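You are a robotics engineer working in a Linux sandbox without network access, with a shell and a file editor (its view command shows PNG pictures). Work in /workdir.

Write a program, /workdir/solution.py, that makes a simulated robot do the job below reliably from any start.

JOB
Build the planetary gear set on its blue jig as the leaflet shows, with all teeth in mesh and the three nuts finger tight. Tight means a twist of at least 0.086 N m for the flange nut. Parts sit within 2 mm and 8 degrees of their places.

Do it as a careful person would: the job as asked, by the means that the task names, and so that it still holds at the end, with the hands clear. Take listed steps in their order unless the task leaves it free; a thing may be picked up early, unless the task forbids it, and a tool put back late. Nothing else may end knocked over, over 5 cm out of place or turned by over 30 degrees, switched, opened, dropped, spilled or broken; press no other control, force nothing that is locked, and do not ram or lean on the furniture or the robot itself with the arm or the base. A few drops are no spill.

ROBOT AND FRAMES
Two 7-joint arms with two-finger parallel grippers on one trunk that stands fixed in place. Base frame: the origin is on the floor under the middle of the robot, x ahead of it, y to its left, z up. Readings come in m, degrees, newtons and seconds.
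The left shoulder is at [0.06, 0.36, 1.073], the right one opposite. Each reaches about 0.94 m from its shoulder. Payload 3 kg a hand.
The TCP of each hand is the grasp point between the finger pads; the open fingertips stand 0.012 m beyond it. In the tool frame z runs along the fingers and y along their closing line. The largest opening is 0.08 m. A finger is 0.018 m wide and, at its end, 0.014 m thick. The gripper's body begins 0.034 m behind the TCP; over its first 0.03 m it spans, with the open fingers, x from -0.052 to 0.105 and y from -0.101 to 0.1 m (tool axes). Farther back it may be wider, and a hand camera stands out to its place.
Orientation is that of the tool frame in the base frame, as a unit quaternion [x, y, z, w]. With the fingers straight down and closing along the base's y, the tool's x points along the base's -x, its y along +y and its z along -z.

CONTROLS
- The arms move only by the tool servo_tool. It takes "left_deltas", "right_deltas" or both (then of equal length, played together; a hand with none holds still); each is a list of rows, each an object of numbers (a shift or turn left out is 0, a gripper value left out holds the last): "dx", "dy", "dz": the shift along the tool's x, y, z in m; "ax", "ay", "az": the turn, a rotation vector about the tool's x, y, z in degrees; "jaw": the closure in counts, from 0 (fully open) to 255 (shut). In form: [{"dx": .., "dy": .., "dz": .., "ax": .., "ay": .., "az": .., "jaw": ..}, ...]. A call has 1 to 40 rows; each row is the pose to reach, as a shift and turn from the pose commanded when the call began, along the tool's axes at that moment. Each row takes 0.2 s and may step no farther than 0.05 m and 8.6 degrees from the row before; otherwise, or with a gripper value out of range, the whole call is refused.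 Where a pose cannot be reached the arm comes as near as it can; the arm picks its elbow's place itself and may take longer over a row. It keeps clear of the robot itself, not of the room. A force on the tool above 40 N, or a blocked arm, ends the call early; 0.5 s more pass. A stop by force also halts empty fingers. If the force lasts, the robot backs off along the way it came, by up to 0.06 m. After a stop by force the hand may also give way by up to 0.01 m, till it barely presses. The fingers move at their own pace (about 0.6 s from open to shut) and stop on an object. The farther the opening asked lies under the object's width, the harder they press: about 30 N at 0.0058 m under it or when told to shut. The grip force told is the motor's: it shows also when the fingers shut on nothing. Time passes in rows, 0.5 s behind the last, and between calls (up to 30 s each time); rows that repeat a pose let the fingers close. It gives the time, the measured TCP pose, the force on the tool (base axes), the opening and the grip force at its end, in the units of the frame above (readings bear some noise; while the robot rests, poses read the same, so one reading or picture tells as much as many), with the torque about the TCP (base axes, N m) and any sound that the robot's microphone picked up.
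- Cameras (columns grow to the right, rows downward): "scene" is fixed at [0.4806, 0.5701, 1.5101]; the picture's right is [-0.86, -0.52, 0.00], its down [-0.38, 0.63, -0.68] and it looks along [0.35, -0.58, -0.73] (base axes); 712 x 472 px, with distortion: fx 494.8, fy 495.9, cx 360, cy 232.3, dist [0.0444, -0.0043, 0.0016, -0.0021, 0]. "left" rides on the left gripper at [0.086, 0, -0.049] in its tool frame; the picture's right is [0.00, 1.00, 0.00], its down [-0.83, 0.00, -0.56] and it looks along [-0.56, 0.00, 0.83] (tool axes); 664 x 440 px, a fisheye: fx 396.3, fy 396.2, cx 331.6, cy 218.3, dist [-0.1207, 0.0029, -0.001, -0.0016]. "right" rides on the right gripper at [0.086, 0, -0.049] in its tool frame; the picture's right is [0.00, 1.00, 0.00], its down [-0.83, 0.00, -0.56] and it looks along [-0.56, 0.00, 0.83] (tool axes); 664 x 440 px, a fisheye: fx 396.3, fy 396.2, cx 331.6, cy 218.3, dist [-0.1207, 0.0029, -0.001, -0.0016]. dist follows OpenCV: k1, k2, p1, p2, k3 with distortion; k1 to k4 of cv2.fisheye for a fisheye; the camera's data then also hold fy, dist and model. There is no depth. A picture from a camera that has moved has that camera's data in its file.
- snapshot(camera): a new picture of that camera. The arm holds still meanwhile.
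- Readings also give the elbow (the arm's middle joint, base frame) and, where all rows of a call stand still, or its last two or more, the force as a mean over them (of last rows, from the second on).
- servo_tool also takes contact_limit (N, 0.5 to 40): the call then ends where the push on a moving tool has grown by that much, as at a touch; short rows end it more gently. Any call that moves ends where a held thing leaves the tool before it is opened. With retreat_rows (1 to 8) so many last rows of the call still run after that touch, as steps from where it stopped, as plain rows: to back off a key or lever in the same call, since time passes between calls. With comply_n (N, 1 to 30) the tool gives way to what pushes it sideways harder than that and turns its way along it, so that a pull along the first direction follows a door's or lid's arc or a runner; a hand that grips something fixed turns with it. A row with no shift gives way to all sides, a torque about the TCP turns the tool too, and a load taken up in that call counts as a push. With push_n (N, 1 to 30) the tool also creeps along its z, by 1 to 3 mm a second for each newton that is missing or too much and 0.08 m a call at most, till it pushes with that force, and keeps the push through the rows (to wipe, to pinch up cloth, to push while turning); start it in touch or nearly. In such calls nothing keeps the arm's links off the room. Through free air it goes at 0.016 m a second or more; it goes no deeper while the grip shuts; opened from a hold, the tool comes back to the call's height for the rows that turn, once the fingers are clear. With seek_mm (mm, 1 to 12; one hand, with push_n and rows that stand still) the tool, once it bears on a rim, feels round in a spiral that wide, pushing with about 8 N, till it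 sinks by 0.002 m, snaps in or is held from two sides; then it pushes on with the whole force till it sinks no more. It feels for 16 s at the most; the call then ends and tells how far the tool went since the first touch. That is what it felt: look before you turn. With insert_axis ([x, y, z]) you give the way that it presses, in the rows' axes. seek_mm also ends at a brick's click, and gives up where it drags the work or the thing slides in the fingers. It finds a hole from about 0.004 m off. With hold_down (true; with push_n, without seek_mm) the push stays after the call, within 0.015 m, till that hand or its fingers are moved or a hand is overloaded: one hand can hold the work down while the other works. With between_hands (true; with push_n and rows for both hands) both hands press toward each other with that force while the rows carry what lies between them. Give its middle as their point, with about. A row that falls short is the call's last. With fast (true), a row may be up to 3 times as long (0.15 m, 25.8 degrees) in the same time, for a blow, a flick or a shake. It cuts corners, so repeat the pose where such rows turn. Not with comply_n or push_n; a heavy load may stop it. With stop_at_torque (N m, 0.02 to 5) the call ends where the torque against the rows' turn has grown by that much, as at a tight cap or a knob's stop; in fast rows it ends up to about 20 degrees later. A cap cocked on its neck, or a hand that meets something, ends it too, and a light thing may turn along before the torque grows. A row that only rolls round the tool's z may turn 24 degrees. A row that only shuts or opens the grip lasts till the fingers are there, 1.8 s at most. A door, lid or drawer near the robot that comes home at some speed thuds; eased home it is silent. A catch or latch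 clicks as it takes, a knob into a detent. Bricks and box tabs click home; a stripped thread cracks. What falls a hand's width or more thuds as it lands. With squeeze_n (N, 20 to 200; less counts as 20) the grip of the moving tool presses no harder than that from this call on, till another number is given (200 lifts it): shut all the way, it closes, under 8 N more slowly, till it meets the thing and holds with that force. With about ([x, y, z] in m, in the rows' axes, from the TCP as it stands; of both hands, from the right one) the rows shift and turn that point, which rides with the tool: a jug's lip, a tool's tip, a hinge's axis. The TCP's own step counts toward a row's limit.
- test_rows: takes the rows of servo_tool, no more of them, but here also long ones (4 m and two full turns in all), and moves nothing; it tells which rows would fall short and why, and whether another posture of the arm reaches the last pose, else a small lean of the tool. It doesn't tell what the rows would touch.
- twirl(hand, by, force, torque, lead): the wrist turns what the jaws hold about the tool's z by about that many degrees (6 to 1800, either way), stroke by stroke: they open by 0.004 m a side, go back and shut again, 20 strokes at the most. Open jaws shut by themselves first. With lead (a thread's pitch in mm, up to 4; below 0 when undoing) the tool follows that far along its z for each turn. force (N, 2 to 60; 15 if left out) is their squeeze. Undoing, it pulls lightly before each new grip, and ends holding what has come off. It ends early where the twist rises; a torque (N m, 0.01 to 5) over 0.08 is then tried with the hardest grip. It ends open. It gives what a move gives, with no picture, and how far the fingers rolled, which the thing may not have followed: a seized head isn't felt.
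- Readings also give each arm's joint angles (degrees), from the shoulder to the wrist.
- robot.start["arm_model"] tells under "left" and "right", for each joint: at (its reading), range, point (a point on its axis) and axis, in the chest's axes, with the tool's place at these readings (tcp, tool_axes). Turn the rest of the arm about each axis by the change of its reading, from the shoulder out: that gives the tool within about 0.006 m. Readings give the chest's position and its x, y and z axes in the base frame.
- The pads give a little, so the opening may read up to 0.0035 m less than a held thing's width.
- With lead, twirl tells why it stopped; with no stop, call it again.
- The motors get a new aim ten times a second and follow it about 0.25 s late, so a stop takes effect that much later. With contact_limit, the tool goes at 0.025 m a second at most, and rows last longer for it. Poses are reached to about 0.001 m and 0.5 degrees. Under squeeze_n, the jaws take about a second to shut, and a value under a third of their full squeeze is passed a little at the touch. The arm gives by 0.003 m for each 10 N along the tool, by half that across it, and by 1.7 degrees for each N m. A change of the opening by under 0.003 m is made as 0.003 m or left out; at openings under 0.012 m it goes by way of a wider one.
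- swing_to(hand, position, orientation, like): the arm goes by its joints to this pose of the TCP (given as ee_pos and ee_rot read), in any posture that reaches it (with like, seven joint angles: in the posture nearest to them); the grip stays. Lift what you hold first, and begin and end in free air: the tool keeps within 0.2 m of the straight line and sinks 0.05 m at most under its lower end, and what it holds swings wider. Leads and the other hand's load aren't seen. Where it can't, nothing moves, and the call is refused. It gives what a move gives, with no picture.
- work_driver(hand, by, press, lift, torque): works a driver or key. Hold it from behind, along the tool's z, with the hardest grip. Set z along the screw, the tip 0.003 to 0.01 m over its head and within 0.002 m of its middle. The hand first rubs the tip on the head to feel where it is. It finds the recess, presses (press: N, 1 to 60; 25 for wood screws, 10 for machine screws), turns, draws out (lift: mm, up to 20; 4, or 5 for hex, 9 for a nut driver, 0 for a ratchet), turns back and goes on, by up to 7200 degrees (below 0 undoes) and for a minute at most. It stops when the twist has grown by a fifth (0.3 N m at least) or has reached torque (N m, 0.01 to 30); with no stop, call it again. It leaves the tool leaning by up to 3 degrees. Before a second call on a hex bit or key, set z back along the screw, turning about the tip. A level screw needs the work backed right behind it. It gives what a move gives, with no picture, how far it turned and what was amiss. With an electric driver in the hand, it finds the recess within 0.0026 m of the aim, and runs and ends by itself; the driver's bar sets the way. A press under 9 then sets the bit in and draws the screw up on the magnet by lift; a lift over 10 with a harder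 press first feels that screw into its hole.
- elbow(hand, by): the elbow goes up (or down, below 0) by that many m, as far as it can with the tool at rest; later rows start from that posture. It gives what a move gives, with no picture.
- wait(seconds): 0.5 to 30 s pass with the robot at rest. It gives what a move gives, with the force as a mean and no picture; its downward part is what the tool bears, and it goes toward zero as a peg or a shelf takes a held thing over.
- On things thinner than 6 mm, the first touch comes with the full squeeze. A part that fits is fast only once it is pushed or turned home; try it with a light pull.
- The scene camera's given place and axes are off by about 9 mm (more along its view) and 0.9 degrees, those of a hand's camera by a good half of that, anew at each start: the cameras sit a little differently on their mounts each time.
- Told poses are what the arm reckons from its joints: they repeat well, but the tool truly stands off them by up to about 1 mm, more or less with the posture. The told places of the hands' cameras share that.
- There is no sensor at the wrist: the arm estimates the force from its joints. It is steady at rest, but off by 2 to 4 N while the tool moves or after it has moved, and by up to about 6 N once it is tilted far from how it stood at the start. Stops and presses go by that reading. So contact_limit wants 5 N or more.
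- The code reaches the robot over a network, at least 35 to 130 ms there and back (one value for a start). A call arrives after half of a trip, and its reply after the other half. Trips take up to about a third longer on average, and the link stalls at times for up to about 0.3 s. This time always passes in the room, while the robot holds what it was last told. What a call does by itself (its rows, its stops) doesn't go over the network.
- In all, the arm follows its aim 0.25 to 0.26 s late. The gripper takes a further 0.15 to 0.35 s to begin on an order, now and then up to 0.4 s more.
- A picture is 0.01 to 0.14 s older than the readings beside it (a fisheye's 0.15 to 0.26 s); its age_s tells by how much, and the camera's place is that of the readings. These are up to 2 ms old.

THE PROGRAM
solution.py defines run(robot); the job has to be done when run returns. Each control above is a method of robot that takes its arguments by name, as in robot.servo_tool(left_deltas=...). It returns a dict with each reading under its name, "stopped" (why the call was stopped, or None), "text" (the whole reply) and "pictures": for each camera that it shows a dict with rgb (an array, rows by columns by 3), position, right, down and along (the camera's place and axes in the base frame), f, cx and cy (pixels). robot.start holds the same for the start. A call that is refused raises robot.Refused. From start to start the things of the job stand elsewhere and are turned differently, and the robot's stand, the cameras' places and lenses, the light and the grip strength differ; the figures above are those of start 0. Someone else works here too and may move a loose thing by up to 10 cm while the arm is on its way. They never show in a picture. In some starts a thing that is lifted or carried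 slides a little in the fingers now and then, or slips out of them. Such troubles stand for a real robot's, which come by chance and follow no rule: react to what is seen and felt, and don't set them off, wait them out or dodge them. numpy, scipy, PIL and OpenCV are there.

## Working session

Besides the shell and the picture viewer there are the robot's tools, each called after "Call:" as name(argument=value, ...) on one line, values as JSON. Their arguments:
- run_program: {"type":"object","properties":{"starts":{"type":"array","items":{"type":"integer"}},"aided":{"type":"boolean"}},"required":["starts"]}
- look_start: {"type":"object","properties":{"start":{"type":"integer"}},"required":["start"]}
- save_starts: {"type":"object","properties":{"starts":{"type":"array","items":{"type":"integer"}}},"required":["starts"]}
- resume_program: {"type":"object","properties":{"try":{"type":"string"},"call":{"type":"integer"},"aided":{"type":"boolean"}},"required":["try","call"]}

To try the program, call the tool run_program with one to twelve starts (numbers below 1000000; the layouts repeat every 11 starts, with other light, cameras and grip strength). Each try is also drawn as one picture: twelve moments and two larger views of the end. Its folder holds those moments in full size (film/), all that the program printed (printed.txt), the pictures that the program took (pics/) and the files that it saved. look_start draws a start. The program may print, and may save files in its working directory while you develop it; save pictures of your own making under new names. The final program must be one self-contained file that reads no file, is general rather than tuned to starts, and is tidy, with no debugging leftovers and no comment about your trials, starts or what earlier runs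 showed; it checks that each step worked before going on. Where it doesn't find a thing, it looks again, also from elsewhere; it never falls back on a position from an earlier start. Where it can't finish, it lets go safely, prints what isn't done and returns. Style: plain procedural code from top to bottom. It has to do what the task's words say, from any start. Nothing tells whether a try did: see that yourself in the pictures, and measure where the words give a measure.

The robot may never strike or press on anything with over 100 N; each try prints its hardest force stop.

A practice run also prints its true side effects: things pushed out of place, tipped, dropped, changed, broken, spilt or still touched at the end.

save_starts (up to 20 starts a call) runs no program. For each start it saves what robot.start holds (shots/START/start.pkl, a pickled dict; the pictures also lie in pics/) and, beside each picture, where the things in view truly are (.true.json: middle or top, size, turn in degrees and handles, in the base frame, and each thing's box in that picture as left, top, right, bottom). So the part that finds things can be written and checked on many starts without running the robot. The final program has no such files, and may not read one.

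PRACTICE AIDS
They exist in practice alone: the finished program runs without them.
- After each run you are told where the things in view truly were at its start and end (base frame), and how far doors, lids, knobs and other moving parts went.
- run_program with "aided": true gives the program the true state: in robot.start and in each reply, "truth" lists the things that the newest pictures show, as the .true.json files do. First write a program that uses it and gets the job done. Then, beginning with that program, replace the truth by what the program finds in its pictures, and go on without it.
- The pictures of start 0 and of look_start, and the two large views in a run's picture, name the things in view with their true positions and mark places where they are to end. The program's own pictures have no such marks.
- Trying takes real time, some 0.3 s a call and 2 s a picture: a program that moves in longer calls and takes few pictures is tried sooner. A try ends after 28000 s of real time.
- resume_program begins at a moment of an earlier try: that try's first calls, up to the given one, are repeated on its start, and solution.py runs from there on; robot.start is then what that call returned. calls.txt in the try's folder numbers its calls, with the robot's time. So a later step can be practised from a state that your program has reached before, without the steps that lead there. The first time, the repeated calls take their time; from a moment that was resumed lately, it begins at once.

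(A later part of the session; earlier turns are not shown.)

```bash
cd /workdir; ls; wc -l src/*; cat dev/final.sh; cat dev/build.sh
```

```text
dev
pics
runs
shots
solution.py
src
start0
tmp
  140 src/10_base.py
  214 src/20_motion.py
  108 src/30_camera.py
   83 src/40_models.py
  157 src/50_match.py
   46 src/55_calib.py
  249 src/60_find.py
  107 src/65_survey.py
  210 src/70_plan.py
  312 src/80_steps.py
   62 src/90_main.py
 1688 total
cd /workdir; python3 - <<'P'
import glob
open('solution.py','w').write('\n\n\n'.join(open(f).read().strip('\n') for f in sorted(glob.glob('src/*.py')))+'\n')
P
python3 -c "import ast;ast.parse(open('solution.py').read())"; wc -l solution.py
cd /workdir; cat src/*.py dev/hook.py dev/watch.py $@ > solution.py; python3 -c "import ast;ast.parse(open('solution.py').read())"
```

```bash
cd /workdir; cat src/10_base.py src/20_motion.py src/30_camera.py
```

```text
"""Build the planetary gear set on its jig, in the order of the leaflet.

Lengths are in metres and angles in degrees. Poses are 4 x 4 matrices in the base
frame. A part's frame lies in the middle of its underside, with z along its axis.
The jig's frame lies in the middle of the plane that the gears rest on.
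"""
from functools import lru_cache
from types import SimpleNamespace

import cv2
import numpy as np
from scipy import ndimage
from scipy.optimize import differential_evolution, least_squares
from scipy.spatial import cKDTree
from scipy.spatial.transform import Rotation

MM = 0.001
UP = np.array([0.0, 0.0, 1.0])
HANDS = ("left", "right")
CAMERAS = HANDS + ("scene",)
SIDE = {"left": 1, "right": -1}
SHOULDER = {hand: np.array([0.06, 0.36 * SIDE[hand], 1.073]) for hand in HANDS}
PARKING = {hand: np.array([0.45, 0.44 * SIDE[hand], 0]) for hand in HANDS}
FULL_GAP = 0.08
FINGERTIP = 12.3 * MM
CAMERA_PLACE = np.array([0.086, 0.0, -0.049])

# The jig; heights count from the plane that the gears rest on.
TABLE = -40 * MM
PIN_CIRCLE = 43.875 * MM
POST_TOP = 13 * MM
BOARD_THICKNESS = 8 * MM
MAP_CELL = 2 * MM

# The parts, and the hub of the plate: radius, height and the turn after which they look the same.
RADIUS = {"washer": 19 * MM, "bearing": 9 * MM, "planet": 19 * MM, "sun": 29 * MM,
          "ring": 69 * MM, "plate": 54 * MM, "hub": 17 * MM, "nut": 8.5 * MM}
HEIGHT = {"washer": 2 * MM, "bearing": 18 * MM, "planet": 18 * MM, "sun": 58 * MM,
          "ring": 18 * MM, "plate": 17 * MM, "hub": 17 * MM, "nut": 11 * MM}
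PERIOD = {"washer": 1, "bearing": 1, "planet": 360 / 15, "sun": 360 / 24,
          "ring": 360 / 54, "plate": 120, "hub": 1, "nut": 60}
REVERSIBLE = ("washer", "bearing", "planet", "ring")
ORDER = ["washer"] + ["bearing"] * 3 + ["planet"] * 3 + ["sun", "ring", "plate"] + ["nut"] * 3

# The likeness from which a match counts as the part itself.
SURE = 0.72

# All that is known of the robot and the table; run() fills it in.
world = SimpleNamespace()


class Setback(Exception):
    """A step did not work out."""


# ---------------------------------------------------------------- geometry

def turn(vector):
    return Rotation.from_rotvec(vector, degrees=True).as_matrix()


def turn_vector(rotation):
    return Rotation.from_matrix(rotation).as_rotvec(degrees=True)


def spin(angle):
    return turn([0, 0, angle])


def heading(vector):
    return np.degrees(np.arctan2(vector[..., 1], vector[..., 0]))


def wrap(angle, period=360):
    return (angle + period / 2) % period - period / 2


def norm(vectors):
    return np.linalg.norm(vectors, axis=-1)


def unit(vectors):
    return vectors / (norm(vectors)[..., None] + 1e-12)


def swing(start, end):
    """The shortest turn from one direction to another, as a rotation vector."""
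    axis = np.cross(start, end)
    return unit(axis) * np.degrees(np.arctan2(norm(axis), np.sum(start * end, -1)))[..., None]


def frame(position=(0, 0, 0), rotation=np.eye(3)):
    pose = np.eye(4)
    pose[:3, :3], pose[:3, 3] = rotation, position
    return pose


def inverse(pose):
    return np.linalg.inv(pose)


def transform(pose, points):
    return np.asarray(points) @ pose[:3, :3].T + pose[:3, 3]


def shifted(pose, offset):
    return frame(offset) @ pose


def raised(pose, height):
    return shifted(pose, UP * height)


def nudged(pose, step):
    """The pose after a shift (mm) and a turn, both along its own axes."""
    return pose @ frame(np.asarray(step[:3]) * MM, turn(step[3:]))


def difference(pose, other):
    """The shift (mm) and the turn that nudge one pose onto another."""
    delta = inverse(pose) @ other
    return np.r_[delta[:3, 3] / MM, turn_vector(delta[:3, :3])]


def lean(pose):
    """How far a part is from upright."""
    return norm(swing(UP, pose[:3, 2]))


def pointing_down(yaw, tilt=0.0):
    """A tool orientation: fingers down, then tilted about their closing line."""
    return spin(yaw) @ turn([0, tilt + 180, 0])


def circle(radius, height=0.0, count=48, middle=(0, 0)):
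    angles = np.linspace(0, 2 * np.pi, count, endpoint=False)
    return np.c_[middle[0] + radius * np.cos(angles), middle[1] + radius * np.sin(angles),
                 np.full(count, height)]


# ---------------------------------------------------------------- moving

def call(control, **arguments):
    """Use a control of the robot and keep its readings."""
    try:
        reply = getattr(world.robot, control)(**arguments)
    except world.robot.Refused as refusal:
        raise Setback(f"{control} was refused: {refusal}")
    world.readings.update(reply)
    held = world.held
    if held and finger_gap(held.hand) < 0.6 * held.gap:
        world.held = None
        raise Setback(f"the {held.part.kind} slipped out of the fingers")
    return reply


def tool(hand):
    rotation = Rotation.from_quat(world.readings[hand + "_ee_rot"]).as_matrix()
    return frame(world.readings[hand + "_ee_pos"], rotation)


def finger_gap(hand):
    return world.readings[hand + "_finger_gap"]


def jaw_counts(gap):
    return float(np.clip(255 * (1 - gap / FULL_GAP), 0, 255))


def outward(hand, point):
    """The heading from an arm's shoulder to a point."""
    return heading(point - SHOULDER[hand])


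def nearer_hand(point):
    return min(HANDS, key=lambda hand: norm(point - SHOULDER[hand]))


def other_hand(hand):
    return HANDS[1 - HANDS.index(hand)]


def wrist_roll(hand, poses):
    """Split tool orientations into the roll from the wrist's mid range and a lean."""
    leaning = swing(-UP, poses[..., :3, 2])
    level = turn(-leaning) @ poses[..., :3, :3]
    middle = outward(hand, poses[..., :3, 3]) - 45 * SIDE[hand]
    return wrap(heading(-level[..., 0]) - middle), leaning


def spare_reach(hand, poses):
    """How much farther the arm could stretch at these tool poses; below 0 it can't get there."""
    upper_arm, forearm, wrist_offset, hand_length = 0.3266, 0.3928, 0.088, 0.207
    axis = poses[..., :3, 2]
    flange = poses[..., :3, 3] - hand_length * axis - SHOULDER[hand]
    across = flange - np.sum(flange * axis, -1)[..., None] * axis
    wrist = flange - wrist_offset * unit(across)
    length = norm(wrist)
    corner = np.arccos(np.clip((forearm ** 2 + length ** 2 - upper_arm ** 2) / (2 * forearm * length), -1, 1))
    forearm_slope = np.degrees(corner - np.arcsin(wrist[..., 2] / length)) + 12
    tilt = np.degrees(np.arctan2(np.sum(axis[..., :2] * unit(wrist[..., :2]), -1), -axis[..., 2]))
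    within_limits = (90 - forearm_slope - tilt > -26) & (abs(wrist_roll(hand, poses)[0]) < 158)
    clear_of_other_arm = norm((flange + SHOULDER[hand] - PARKING[other_hand(hand)])[..., :2]) > 0.3
    return np.where(within_limits & clear_of_other_arm & (length > 0.3), 0.714 - length, -1.0)


def servo(hand, poses, gap=None, **options):
    """Play tool poses as the rows of one call."""
    rows = []
    for pose in poses:
        values = difference(tool(hand), pose) * [MM, MM, MM, 1, 1, 1]
        rows.append(dict(zip(("dx", "dy", "dz", "ax", "ay", "az"), values.tolist())))
        if gap is not None:
            rows[-1]["jaw"] = jaw_counts(gap)
    return call("servo_tool", **{hand + "_deltas": rows}, **options)


def roll_tool(hand, angle):
    """Turn the tool about its own axis; above 0 is clockwise from behind."""
    angles = np.linspace(0, angle, int(abs(angle) / 21) + 2)[1:]
    call("servo_tool", **{hand + "_deltas": [{"az": value} for value in angles.tolist()]})


def straight_path(hand, end, step):
    """Poses along a straight line, with the wrist rolling the way its joint allows.

    The ring hangs heavily to one side of the grip, so it is carried at half the pace.
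    """
    start = tool(hand)
    (roll0, lean0), (roll1, lean1) = wrist_roll(hand, start), wrist_roll(hand, end)
    joint_roll = SIDE[hand] * (world.readings[hand + "_joint angles"][6] + 45)
    roll0 = joint_roll + wrap(roll0 - joint_roll)
    yaw0 = roll0 + outward(hand, start[:3, 3]) - 45 * SIDE[hand]
    yaw1 = roll1 + outward(hand, end[:3, 3]) - 45 * SIDE[hand]
    way = end[:3, 3] - start[:3, 3]
    pace = 0.5 if world.held and world.held.part.kind == "ring" and step > 5 * MM else 1
    count = int(np.ceil(max(norm(way) / step, np.hypot(yaw1 - yaw0, norm(lean1 - lean0)) / 7, 1) / pace))
    return [frame(start[:3, 3] + way * t,
                  turn(lean0 + (lean1 - lean0) * t) @ pointing_down(yaw0 + (yaw1 - yaw0) * t))
            for t in np.arange(1, count + 1) / count]


def arrived(hand, pose):
    error = difference(pose, tool(hand))
    return norm(error[:3]) < 8 and norm(error[3:]) < 4


def move(hand, pose, gap=None, step=0.04, rest=0):
    """Go straight to a pose through free air, then stand still for `rest` rows."""
    path = straight_path(hand, pose, step)
    for first in range(0, len(path), 22):
        rows = path[first:first + 22] + [pose] * rest * (first + 22 >= len(path))
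        stopped = servo(hand, rows, gap)["stopped"]
        if not stopped and not arrived(hand, rows[-1]):
            stopped = servo(hand, straight_path(hand, rows[-1], step)[:40])["stopped"]
        if not arrived(hand, rows[-1]):
            world.stuck.add(hand)
            raise Setback(f"the {hand} hand was held up: {stopped or 'out of reach'}")


def settle(hand, pose, tolerance=0.3 * MM, tries=5):
    """Work off the small error that joint friction leaves after a move."""
    for _ in range(tries):
        now = tool(hand)
        offset = pose[:3, 3] - now[:3, 3]
        twist = turn_vector(pose[:3, :3] @ now[:3, :3].T)
        if norm(offset * [1, 1, 0.5]) < tolerance and norm(twist) < 0.6:
            return
        aim = frame(now[:3, 3] + 0.7 * offset, turn(0.7 * twist) @ now[:3, :3])
        if arrived(hand, pose):
            servo(hand, [aim] * 2)
        elif lower(hand, pose) and not arrived(hand, pose):
            raise Setback(f"something is in the {hand} hand's way")


def feel(hand, offset, limit=6, step=1.0 * MM):
    """Shift the tool slowly and tell whether it touched something on the way."""
    count = int(np.clip(np.ceil(norm(offset) / step), 1, 38))
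    start = tool(hand)
    rows = [shifted(start, offset * (index + 1) / count) for index in range(count)]
    return bool(servo(hand, rows, contact_limit=limit)["stopped"])


def lower(hand, pose, limit=8, step=2.5 * MM):
    """Go slowly down to a pose and tell whether the tool touched something on the way."""
    return bool(servo(hand, straight_path(hand, pose, step)[:40], contact_limit=limit)["stopped"])


def set_gap(hand, gap):
    servo(hand, [tool(hand)] * 2, gap)


def pause(hand):
    """Stand still until the hand camera's picture has caught up."""
    servo(hand, [tool(hand)])


def travel_height():
    return world.jig[2, 3] + 0.11


def rise(hand):
    """Go straight up, slowly at first, until the hand is above everything on the table."""
    start = tool(hand)
    missing = travel_height() - start[2, 3]
    if missing > 50 * MM:
        move(hand, raised(start, 21 * MM), step=7 * MM)
    if missing > 5 * MM:
        move(hand, raised(start, missing), step=25 * MM)


def cross(hand, pose, gap=None, rest=0):
    """Go through the air over the table, round the front of the leaflet."""
    corners = []
    for end in (tool(hand), pose):
        beyond = transform(inverse(world.jig), end[:3, 3])[0] - 0.08
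        if beyond > 0.04:
            corners.append(shifted(end, -beyond * world.jig[:3, 0]))
    if norm((pose - tool(hand))[:2, 3]) > 0.03:
        for corner in corners:
            move(hand, corner, gap)
    move(hand, pose, gap, rest=rest)


def park(hand):
    """Take an arm back to its own side."""
    pose = frame(PARKING[hand] + UP * (travel_height() + 0.12), pointing_down(0))
    if norm(tool(hand)[:3, 3] - pose[:3, 3]) > 0.02:
        rise(hand)
        cross(hand, pose)


def unwind(hand):
    """If an arm was held up or its elbow has wandered, swing it back into its usual posture, above the leaflet."""
    if hand not in world.stuck and abs(world.readings[hand + "_joint angles"][2]) < 45:
        return
    world.stuck.discard(hand)
    height, start = travel_height() + 0.22, tool(hand)
    rise(hand)
    drawn_back = shifted(start, -0.1 * spin(outward(hand, start[:3, 3]))[:, 0])
    servo(hand, straight_path(hand, raised(drawn_back, height - start[2, 3]), 0.03))
    call("swing_to", hand=hand, position=(PARKING[hand] + [0.05, 0, height]).tolist(), orientation=[0, 1, 0, 0],
         like=[0, 0, 0, 125, 0, 55, 0])


def travel(hand, pose, gap=None, rest=2):
    """Go to a pose over the top of the things on the table, with the other arm out of the way."""
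    park(other_hand(hand))
    rise(hand)
    if pose[2, 3] < travel_height() - 5 * MM:
        cross(hand, raised(pose, travel_height() - pose[2, 3]), gap)
    cross(hand, pose, gap, rest)


# ---------------------------------------------------------------- pictures

def make_view(name, picture):
    """A picture with its camera's data and, for a hand camera, the state of that hand."""
    left, _, right = np.linalg.svd(np.c_[picture["right"], picture["down"], picture["along"]])
    rgb = picture["rgb"].astype(np.float32)
    view = SimpleNamespace(name=name, lens=picture, told=frame(picture["position"], left @ right),
                           colour=cv2.GaussianBlur(rgb, (0, 0), 1.0), tool=None, gap=None,
                           blockers=[(part.kind, part.pose) for part in world.built])
    if name in HANDS:
        view.tool, view.gap = tool(name), finger_gap(name)
        view.told[:3, 3] = transform(view.tool, CAMERA_PLACE)
    return view


def look(name):
    return make_view(name, call("snapshot", camera=name)["pictures"][name])


def camera(view):
    return view.told @ world.mount[view.name]


def project(view, points):
    """Pixels (column, row) of points given in the base frame."""
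    local = transform(inverse(camera(view)), points)
    x, y, z = local[..., 0], local[..., 1], local[..., 2]
    lens, k = view.lens, view.lens["dist"]
    if lens["model"] == "fisheye":
        radius = np.hypot(x, y) + 1e-12
        angle = np.minimum(np.arctan2(radius, z), 1.45)
        square = angle ** 2
        scale = angle * (1 + square * (k[0] + square * (k[1] + square * (k[2] + square * k[3])))) / radius
        u, v = x * scale, y * scale
    else:
        x, y = np.clip([x, y] / np.maximum(z, 1e-3), -1.5, 1.5)
        square = x ** 2 + y ** 2
        scale = 1 + square * (k[0] + square * (k[1] + square * k[4]))
        u = x * scale + 2 * k[2] * x * y + k[3] * (square + 2 * x * x)
        v = y * scale + 2 * k[3] * x * y + k[2] * (square + 2 * y * y)
    return np.stack([lens["cx"] + lens["f"] * u, lens["cy"] + lens["fy"] * v], -1)


def sample(image, pixels):
    """Image values at a 2D array of pixels; 0 outside the image."""
    return cv2.remap(image, pixels.astype(np.float32), None, cv2.INTER_LINEAR)


def warmth(colour):
    """Above 0 for bronze, below 0 for blue."""
    return (colour[..., 0] - colour[..., 2]) / (colour.sum(-1) + 30)


def level_grid(pose, half_x, half_y, cell):
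    x, y = np.meshgrid(np.arange(-half_x, half_x + cell / 2, cell),
                       np.arange(-half_y, half_y + cell / 2, cell), indexing="ij")
    return transform(pose, np.stack([x, y, np.zeros_like(x)], -1))


def ring_mean(image, inner, outer, cell):
    """The mean of an image over a ring round each of its cells."""
    count = int(outer / cell)
    radius = np.hypot(*np.mgrid[-count:count + 1, -count:count + 1]) * cell
    kernel = ((radius >= inner) & (radius <= outer)).astype(np.float32)
    return cv2.filter2D(image.astype(np.float32), -1, kernel / kernel.sum(), borderType=cv2.BORDER_CONSTANT)


def viewpoint(hand, target, height, roll=0.0, slant=34.0):
    """A tool pose, `height` over a target, whose camera sees the target at `slant` from the vertical.

    With no roll the camera looks away from the shoulder. Out of reach, the pose is drawn back.
    """
    yaw = outward(hand, target) + roll
    ahead = CAMERA_PLACE[0] - (height - CAMERA_PLACE[2]) * np.tan(np.radians(slant))
    pose = frame(target + UP * height + spin(yaw)[:, 0] * ahead, pointing_down(yaw))
    for _ in range(60):
        if spare_reach(hand, pose) > 4 * MM or norm((pose[:3, 3] - SHOULDER[hand])[:2]) < 0.6:
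            break
        pose = shifted(pose, -5 * MM * spin(yaw - roll)[:, 0])
    return pose


def spot_jig(views, around, half_size, heights, cell):
    """The middle of the likeliest blue ring with a dark inside."""
    best = (-1.0, None)
    for height in heights:
        grid = level_grid(frame([around[0], around[1], height]), half_size, half_size, cell)
        score = 0
        for view in views:
            colour = sample(view.colour, project(view, grid))
            blue = warmth(colour) < -0.08
            score = score + ring_mean(blue, 0.061, 0.072, cell) - ring_mean(blue, 0, 0.056, cell)
            score = score - ring_mean(blue, 0.13, 0.14, cell)
        index = np.unravel_index(score.argmax(), score.shape)
        best = max(best, (score[index], grid[index]), key=lambda entry: entry[0])
    return best[1]


def pin_heading(views, middle):
    """The heading of one of the pins, from the bronze washers round their feet."""
    score = np.zeros(120)
    rings = middle + circle(PIN_CIRCLE, count=360)[:, None] + circle(9.5 * MM, count=16)
    for view in views:
        bronze = warmth(sample(view.colour, project(view, rings))) > 0.18
        score += bronze.mean(1).reshape(3, 120).sum(0)
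    return float(ndimage.gaussian_filter1d(score, 4, mode="wrap").argmax())
```

```bash
cd /workdir; cat src/70_plan.py src/90_main.py
```

```text
# ---------------------------------------------------------------- choosing a grip

# How each part is gripped: its width there, the heights to pinch it at, and the steps round its axis
# between grips that are alike, with the turns that give different ones.
WIDTH = {"washer": 38 * MM, "bearing": 18 * MM, "planet": 37.5 * MM, "sun": 21 * MM,
         "ring": 10.5 * MM, "plate": 34 * MM, "nut": 13 * MM}
PINCH_HEIGHTS = {"washer": [1], "bearing": [9.5, 14.5], "planet": [9.5, 14.5], "sun": [42],
                 "ring": [6], "plate": [12.5], "nut": [8.2]}
GRIP_STEP = {"washer": 15, "bearing": 15, "planet": 24, "sun": 15, "ring": 360 / 27, "plate": 120, "nut": 60}
GRIP_TURNS = {"planet": [6, 18], "ring": [360 / 108], "plate": range(0, 120, 15)}
RELEASE_HEIGHTS = {"washer": [7, 11], "bearing": [0, 6], "planet": [0, 6], "ring": [16.5]}
COST_LIMIT = 6.5
TILTS = (0, 8, 15, 22, 30, 38, 45, 52, -8, -15, -22, -30, -38, -45)


@lru_cache(None)
def shell(kind):
    """Points on the sides of a part."""
    return np.vstack([along_outline(line, height, 3)[:, :3]
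                      for outline, holes, bottom, top in layers(kind) for line in [outline] + holes
                      for height in np.linspace(bottom, top, int((top - bottom) / 7) + 2)])


def leaflet_points():
    foot, right, left = world.table.leaflet
    length, across = (axis.ravel() for axis in np.meshgrid(np.arange(0, 0.31, 0.008), np.linspace(right, left, 45)))
    slope = np.radians(24)
    return transform(world.jig, np.c_[foot + length * np.sin(slope), across, TABLE + length * np.cos(slope)])


def fixture_points():
    """Points on the jig, the boards with their pegs and the leaflet."""
    square = level_grid(np.eye(4), 0.08, 0.08, 5 * MM).reshape(-1, 3)
    jig = [square + UP * (TABLE + 10 * MM), square[norm(square) < 0.07] - UP * 2 * MM, circle(8 * MM, POST_TOP, 12)]
    jig += [circle(0.072, height * MM, 120) for height in (0, -10, -20)]
    jig += [circle(8 * MM, TABLE + 18 * MM, 12, (x, y)) for x in (-0.069, 0.069) for y in (-0.069, 0.069)]
    jig += [circle((6 if height < 20 else 4) * MM, height * MM, 10, pin)
            for pin in circle(PIN_CIRCLE, count=3) for height in (10, 19, 28, 37)]
    boards = world.table.grid[::2, ::2][ndimage.binary_dilation(world.table.boards)[::2, ::2]]
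    pegs = [top + circle(7 * MM, count=10) for _, top in world.pegs]
    return np.vstack([transform(world.jig, np.vstack(jig)), boards + UP * BOARD_THICKNESS, leaflet_points()] + pegs)


def obstacles(moving):
    """Points on everything but the part that is being moved."""
    parts = [transform(part.pose, shell(part.kind)) for part in world.loose + world.built if part is not moving]
    return np.vstack([fixture_points()] + parts)


def clearance(pose, gap, points):
    """The room between the hand and the table or these points; its body is given more than the fingers."""
    boxes = hand_boxes(gap)
    middles, halves = boxes.mean(1), (boxes[:, 1] - boxes[:, 0]) / 2
    local = transform(inverse(pose), points)
    local = local[(abs(local[:, :2]) < 0.125).all(1)]
    room = (abs(local[:, None] - middles) - halves).max(-1).min(0, initial=1)
    headroom = transform(pose, middles)[:, 2] - halves @ abs(pose[2, :3]) - world.jig[2, 3] - TABLE
    return min(room[:6].min(), np.minimum(room, headroom)[6:].min() - 3 * MM)


def above(points, pose, kind):
    """The points near a part at this pose that stand higher than what it rests on."""
    floor = transform(pose, shell(kind))[:, 2].min()
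    return points[(points[:, 2] > floor + 2.5 * MM) & (norm(points - pose[:3, 3]) < 0.3)]


def easiest(hand, poses, gap, points, limit=np.inf):
    """The cost and the index of the tool pose with the most room and the least strain."""
    poses = np.array(poses)
    spare = np.minimum(spare_reach(hand, poses), spare_reach(hand, raised(poses, 0.12)))
    strain = 1.5 * np.exp(-np.maximum(spare, 0) / 0.008) + (wrist_roll(hand, poses)[0] / 170) ** 4
    strain[spare < 2 * MM] = np.inf
    best = (np.inf, 0)
    for index in np.argsort(strain):
        if strain[index] >= min(best[0], limit):
            break
        room = clearance(poses[index], gap, points)
        if room > 0.5 * MM:
            best = min(best, (strain[index] + 5 * np.exp(-room / (2.5 * MM)) + distrust(poses[index]), index))
    return best


def distrust(pose):
    """The cost of a tool pose for being like ones that have failed."""
    return sum(6 * np.exp(-(norm(turn_vector(failed[:3, :3].T @ pose[:3, :3])) / 25) ** 2)
               for failed in world.failed if norm(failed[:2, 3] - pose[:2, 3]) < 0.03)


def stance(part):
    """An upright frame under a part to lay grips out in; a lying part runs along its x."""
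    if lean(part.pose) < 50:
        return part.pose
    return frame(middle_of(part.kind, part.pose) - UP * RADIUS[part.kind], spin(heading(part.pose[:3, 2])))


def lies_flat(part):
    """Whether this is the washer, off its peg, so that only the very fingertips can get at it."""
    return part.kind == "washer" and part.pose[2, 3] < world.jig[2, 3] + TABLE + 13 * MM


def pinching(part, angle, tilt, height, ahead=0.0):
    """The tool pose that pinches a part near the lowest corner of the pads."""
    wall = 63.5 if part.kind == "ring" else 0
    corner = 4.8 * np.cos(np.radians(tilt)) + (9 - 4 * abs(tilt) / 45) * np.sin(np.radians(abs(tilt)))
    if lies_flat(part):
        height, ahead = corner, -5 * np.sign(tilt)
    elif part.kind != "washer":
        height = max(height, corner + 1.2)
    pads = frame(np.array([ahead, wall, height]) * MM, pointing_down(0, tilt))
    return stance(part) @ frame(rotation=spin(angle)) @ pads @ frame(np.array([4 * tilt / 45, 0, -7.5]) * MM)


def right_way_up(kind, pose, upward):
    """The pose of a part, turned end over end if both ends are alike and its z points the other way."""
    if kind in REVERSIBLE and pose[:3, 2] @ upward < 0:
        return pose @ frame(UP * HEIGHT[kind], turn([180, 0, 0]))
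    return pose


def grip_styles(part):
    """Ways to hold a part, the best first, each as its cost and the tool poses that hold it alike."""
    kind, styles = part.kind, []
    for tilt in TILTS:
        if lean(part.pose) >= 50:
            poses = [pinching(part, angle, tilt, RADIUS[kind] / MM, 3 * np.sign(tilt)) for angle in (0, 180)]
            styles += [(6 - abs(tilt) / 15, poses)] * (kind == "bearing")
            continue
        for rank, height in enumerate(PINCH_HEIGHTS[kind]):
            for first in GRIP_TURNS.get(kind, [0]):
                poses = [pinching(part, first + angle, tilt, height) for angle in np.arange(0, 359, GRIP_STEP[kind])]
                styles.append((((tilt - 5) / 25) ** 2 + 1.5 * rank, poses))
    return sorted(styles, key=lambda style: style[0])


def make_plan(cost, part, hand, pose, aside=0.0):
    """A pick. With `aside` the jaws come down wide and off-centre, and sweep the part to their middle."""
    held = right_way_up(part.kind, part.pose, -pose[:3, 2])
    return SimpleNamespace(cost=cost, part=part, hand=hand, grip=inverse(held) @ pose,
                           approach=inverse(stance(part)) @ pose @ frame([0, aside, 0]),
                           gap=WIDTH[part.kind] + 8 * MM + 2 * abs(aside))


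def plan_release(kind, hand, grip, goals, points, limit=np.inf):
    """The cost of the best goal for a held part, that goal, and how far over it the part is let go."""
    best = (np.inf, None, 0)
    for rank, height in enumerate(RELEASE_HEIGHTS.get(kind, [0])):
        poses = [raised(goal, height * MM) @ grip for goal in goals]
        cost, index = easiest(hand, poses, WIDTH[kind] + 6 * MM, points, min(limit, best[0]) - rank)
        best = min(best, (cost + rank, goals[index], height * MM), key=lambda entry: entry[0])
    return best


def plan_carry(parts, goals):
    """The best pick from which one of these parts can go straight to one of its goals, or None."""
    best = None
    for part in parts:
        kind, points = part.kind, obstacles(part)
        near_part, near_goal = above(points, part.pose, kind), above(points, goals[0], kind)
        for cost, poses in grip_styles(part):
            for hand in HANDS:
                limit = (best.cost if best else COST_LIMIT) - cost
                taking, index = easiest(hand, poses, WIDTH[kind] + 8 * MM, near_part, limit)
                if taking < limit:
                    plan = make_plan(cost + taking, part, hand, poses[index])
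                    plan.cost += plan_release(kind, hand, plan.grip, goals, near_goal, limit - taking)[0]
                    best = plan if plan.cost < limit + cost else best
    return best


def plan_righting(part):
    """A slanting pick of a lying part from which it can be stood up, or None."""
    plans, points = [], above(obstacles(part), part.pose, part.kind)
    for tilt in (52, 45, 38, -38, -45, -52):
        poses = [pinching(part, angle, tilt, RADIUS[part.kind] / MM, 3 * np.sign(tilt)) for angle in (0, 180)]
        poses = [pose for pose in poses if part.kind in REVERSIBLE or pose[:3, 2] @ part.pose[:3, 2] < 0]
        for hand in HANDS if poses else ():
            cost, index = easiest(hand, poses, WIDTH[part.kind] + 8 * MM, points)
            plans.append(make_plan(cost + (52 - abs(tilt)) / 10, part, hand, poses[index]))
    return min((plan for plan in plans if plan.cost < COST_LIMIT), key=lambda plan: plan.cost, default=None)


def plan_fetch(part):
    """The roomiest pick of a part that is hemmed in or far away, wherever it may go from there."""
    kind, hand, lying = part.kind, nearer_hand(part.pose[:3, 3]), lean(part.pose) >= 50
    righting = lying and plan_righting(part)
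    if righting:
        return righting
    points = above(obstacles(part), part.pose, kind)
    heights = [RADIUS[kind] / MM] if lying else PINCH_HEIGHTS[kind]
    sweep = 26 if kind == "bearing" else 0.1

    def plan_for(values):
        angle, tilt, height, ahead, aside = values
        angle -= wrap(angle, 180) * 0.9 * lying + wrap(angle, 60) * (kind == "nut" and not lying)
        return make_plan(0, part, hand, pinching(part, angle, tilt, height, ahead), aside * MM)

    def cost(values):
        plan = plan_for(values)
        pose = stance(part) @ plan.approach
        room = min(clearance(pose, plan.gap, points), spare_reach(hand, pose)) / MM
        oddness = np.sum(np.square((values[1:] - [0, heights[0], 0, 0]) / [40, 7, 6, 35]))
        return (5 * np.exp(-room / 2.5) if room > 0 else 5 - 2 * room) + oddness + distrust(pose)

    bounds = [(0, 360), (-45, 55), (heights[0], heights[-1] + 1.5), (-4, 4), (-sweep, sweep)]
    found = differential_evolution(cost, bounds, maxiter=50, popsize=16, seed=0, polish=False)
    plan = plan_for(found.x)
    plan.cost = found.fun
    return plan



# ---------------------------------------------------------------- the job

def steps_left():
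    wanted = ORDER[len(world.built):]
    untightened = wanted.count("nut") + sum(part.loose for part in world.built)
    return [f"put on the {kind}" for kind in wanted] + ["tighten a nut"] * untightened


def next_step():
    if world.jig is not None:
        for hand in HANDS:
            attempt(unwind, hand)
    if not world.calibrated:
        find_jig()
    elif world.held:
        set_down()
    elif len(world.built) == len(ORDER):
        tighten(next(part for part in world.built if part.loose))
    elif world.stale:
        survey()
    else:
        build_in(ORDER[len(world.built)])


def attempt(step, *arguments):
    """Take a step; after a setback, or pictures that make no sense, the loose parts must be found anew."""
    try:
        step(*arguments)
    except (Setback, ValueError, cv2.error) as setback:
        print(f"Setback: {setback}.")
        world.stale = True


def withdraw(hand, pose):
    rise(hand)
    cross(hand, pose)


def run(robot):
    vars(world).update(robot=robot, readings=dict(robot.start), mount={name: np.eye(4) for name in CAMERAS},
                       jig=None, calibrated=False, table=None, stale=True, surveys=0,
                       loose=[], built=[], pegs=[], held=None, stuck=set(), failed=[])
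    home = {hand: tool(hand) for hand in HANDS}
    tries = 0
    while steps_left() and tries < 16:
        before = steps_left()
        attempt(next_step)
        tries = tries + 1 if steps_left() == before else 0

    for step in (set_down, let_go):
        if world.held:
            attempt(step)
    for hand in HANDS:
        attempt(park, hand)
    for hand in HANDS:
        attempt(withdraw, hand, home[hand])
    if steps_left():
        print("Not done: " + ", ".join(steps_left()) + ".")
    else:
        print("The gear set is built and its nuts are tight.")
```

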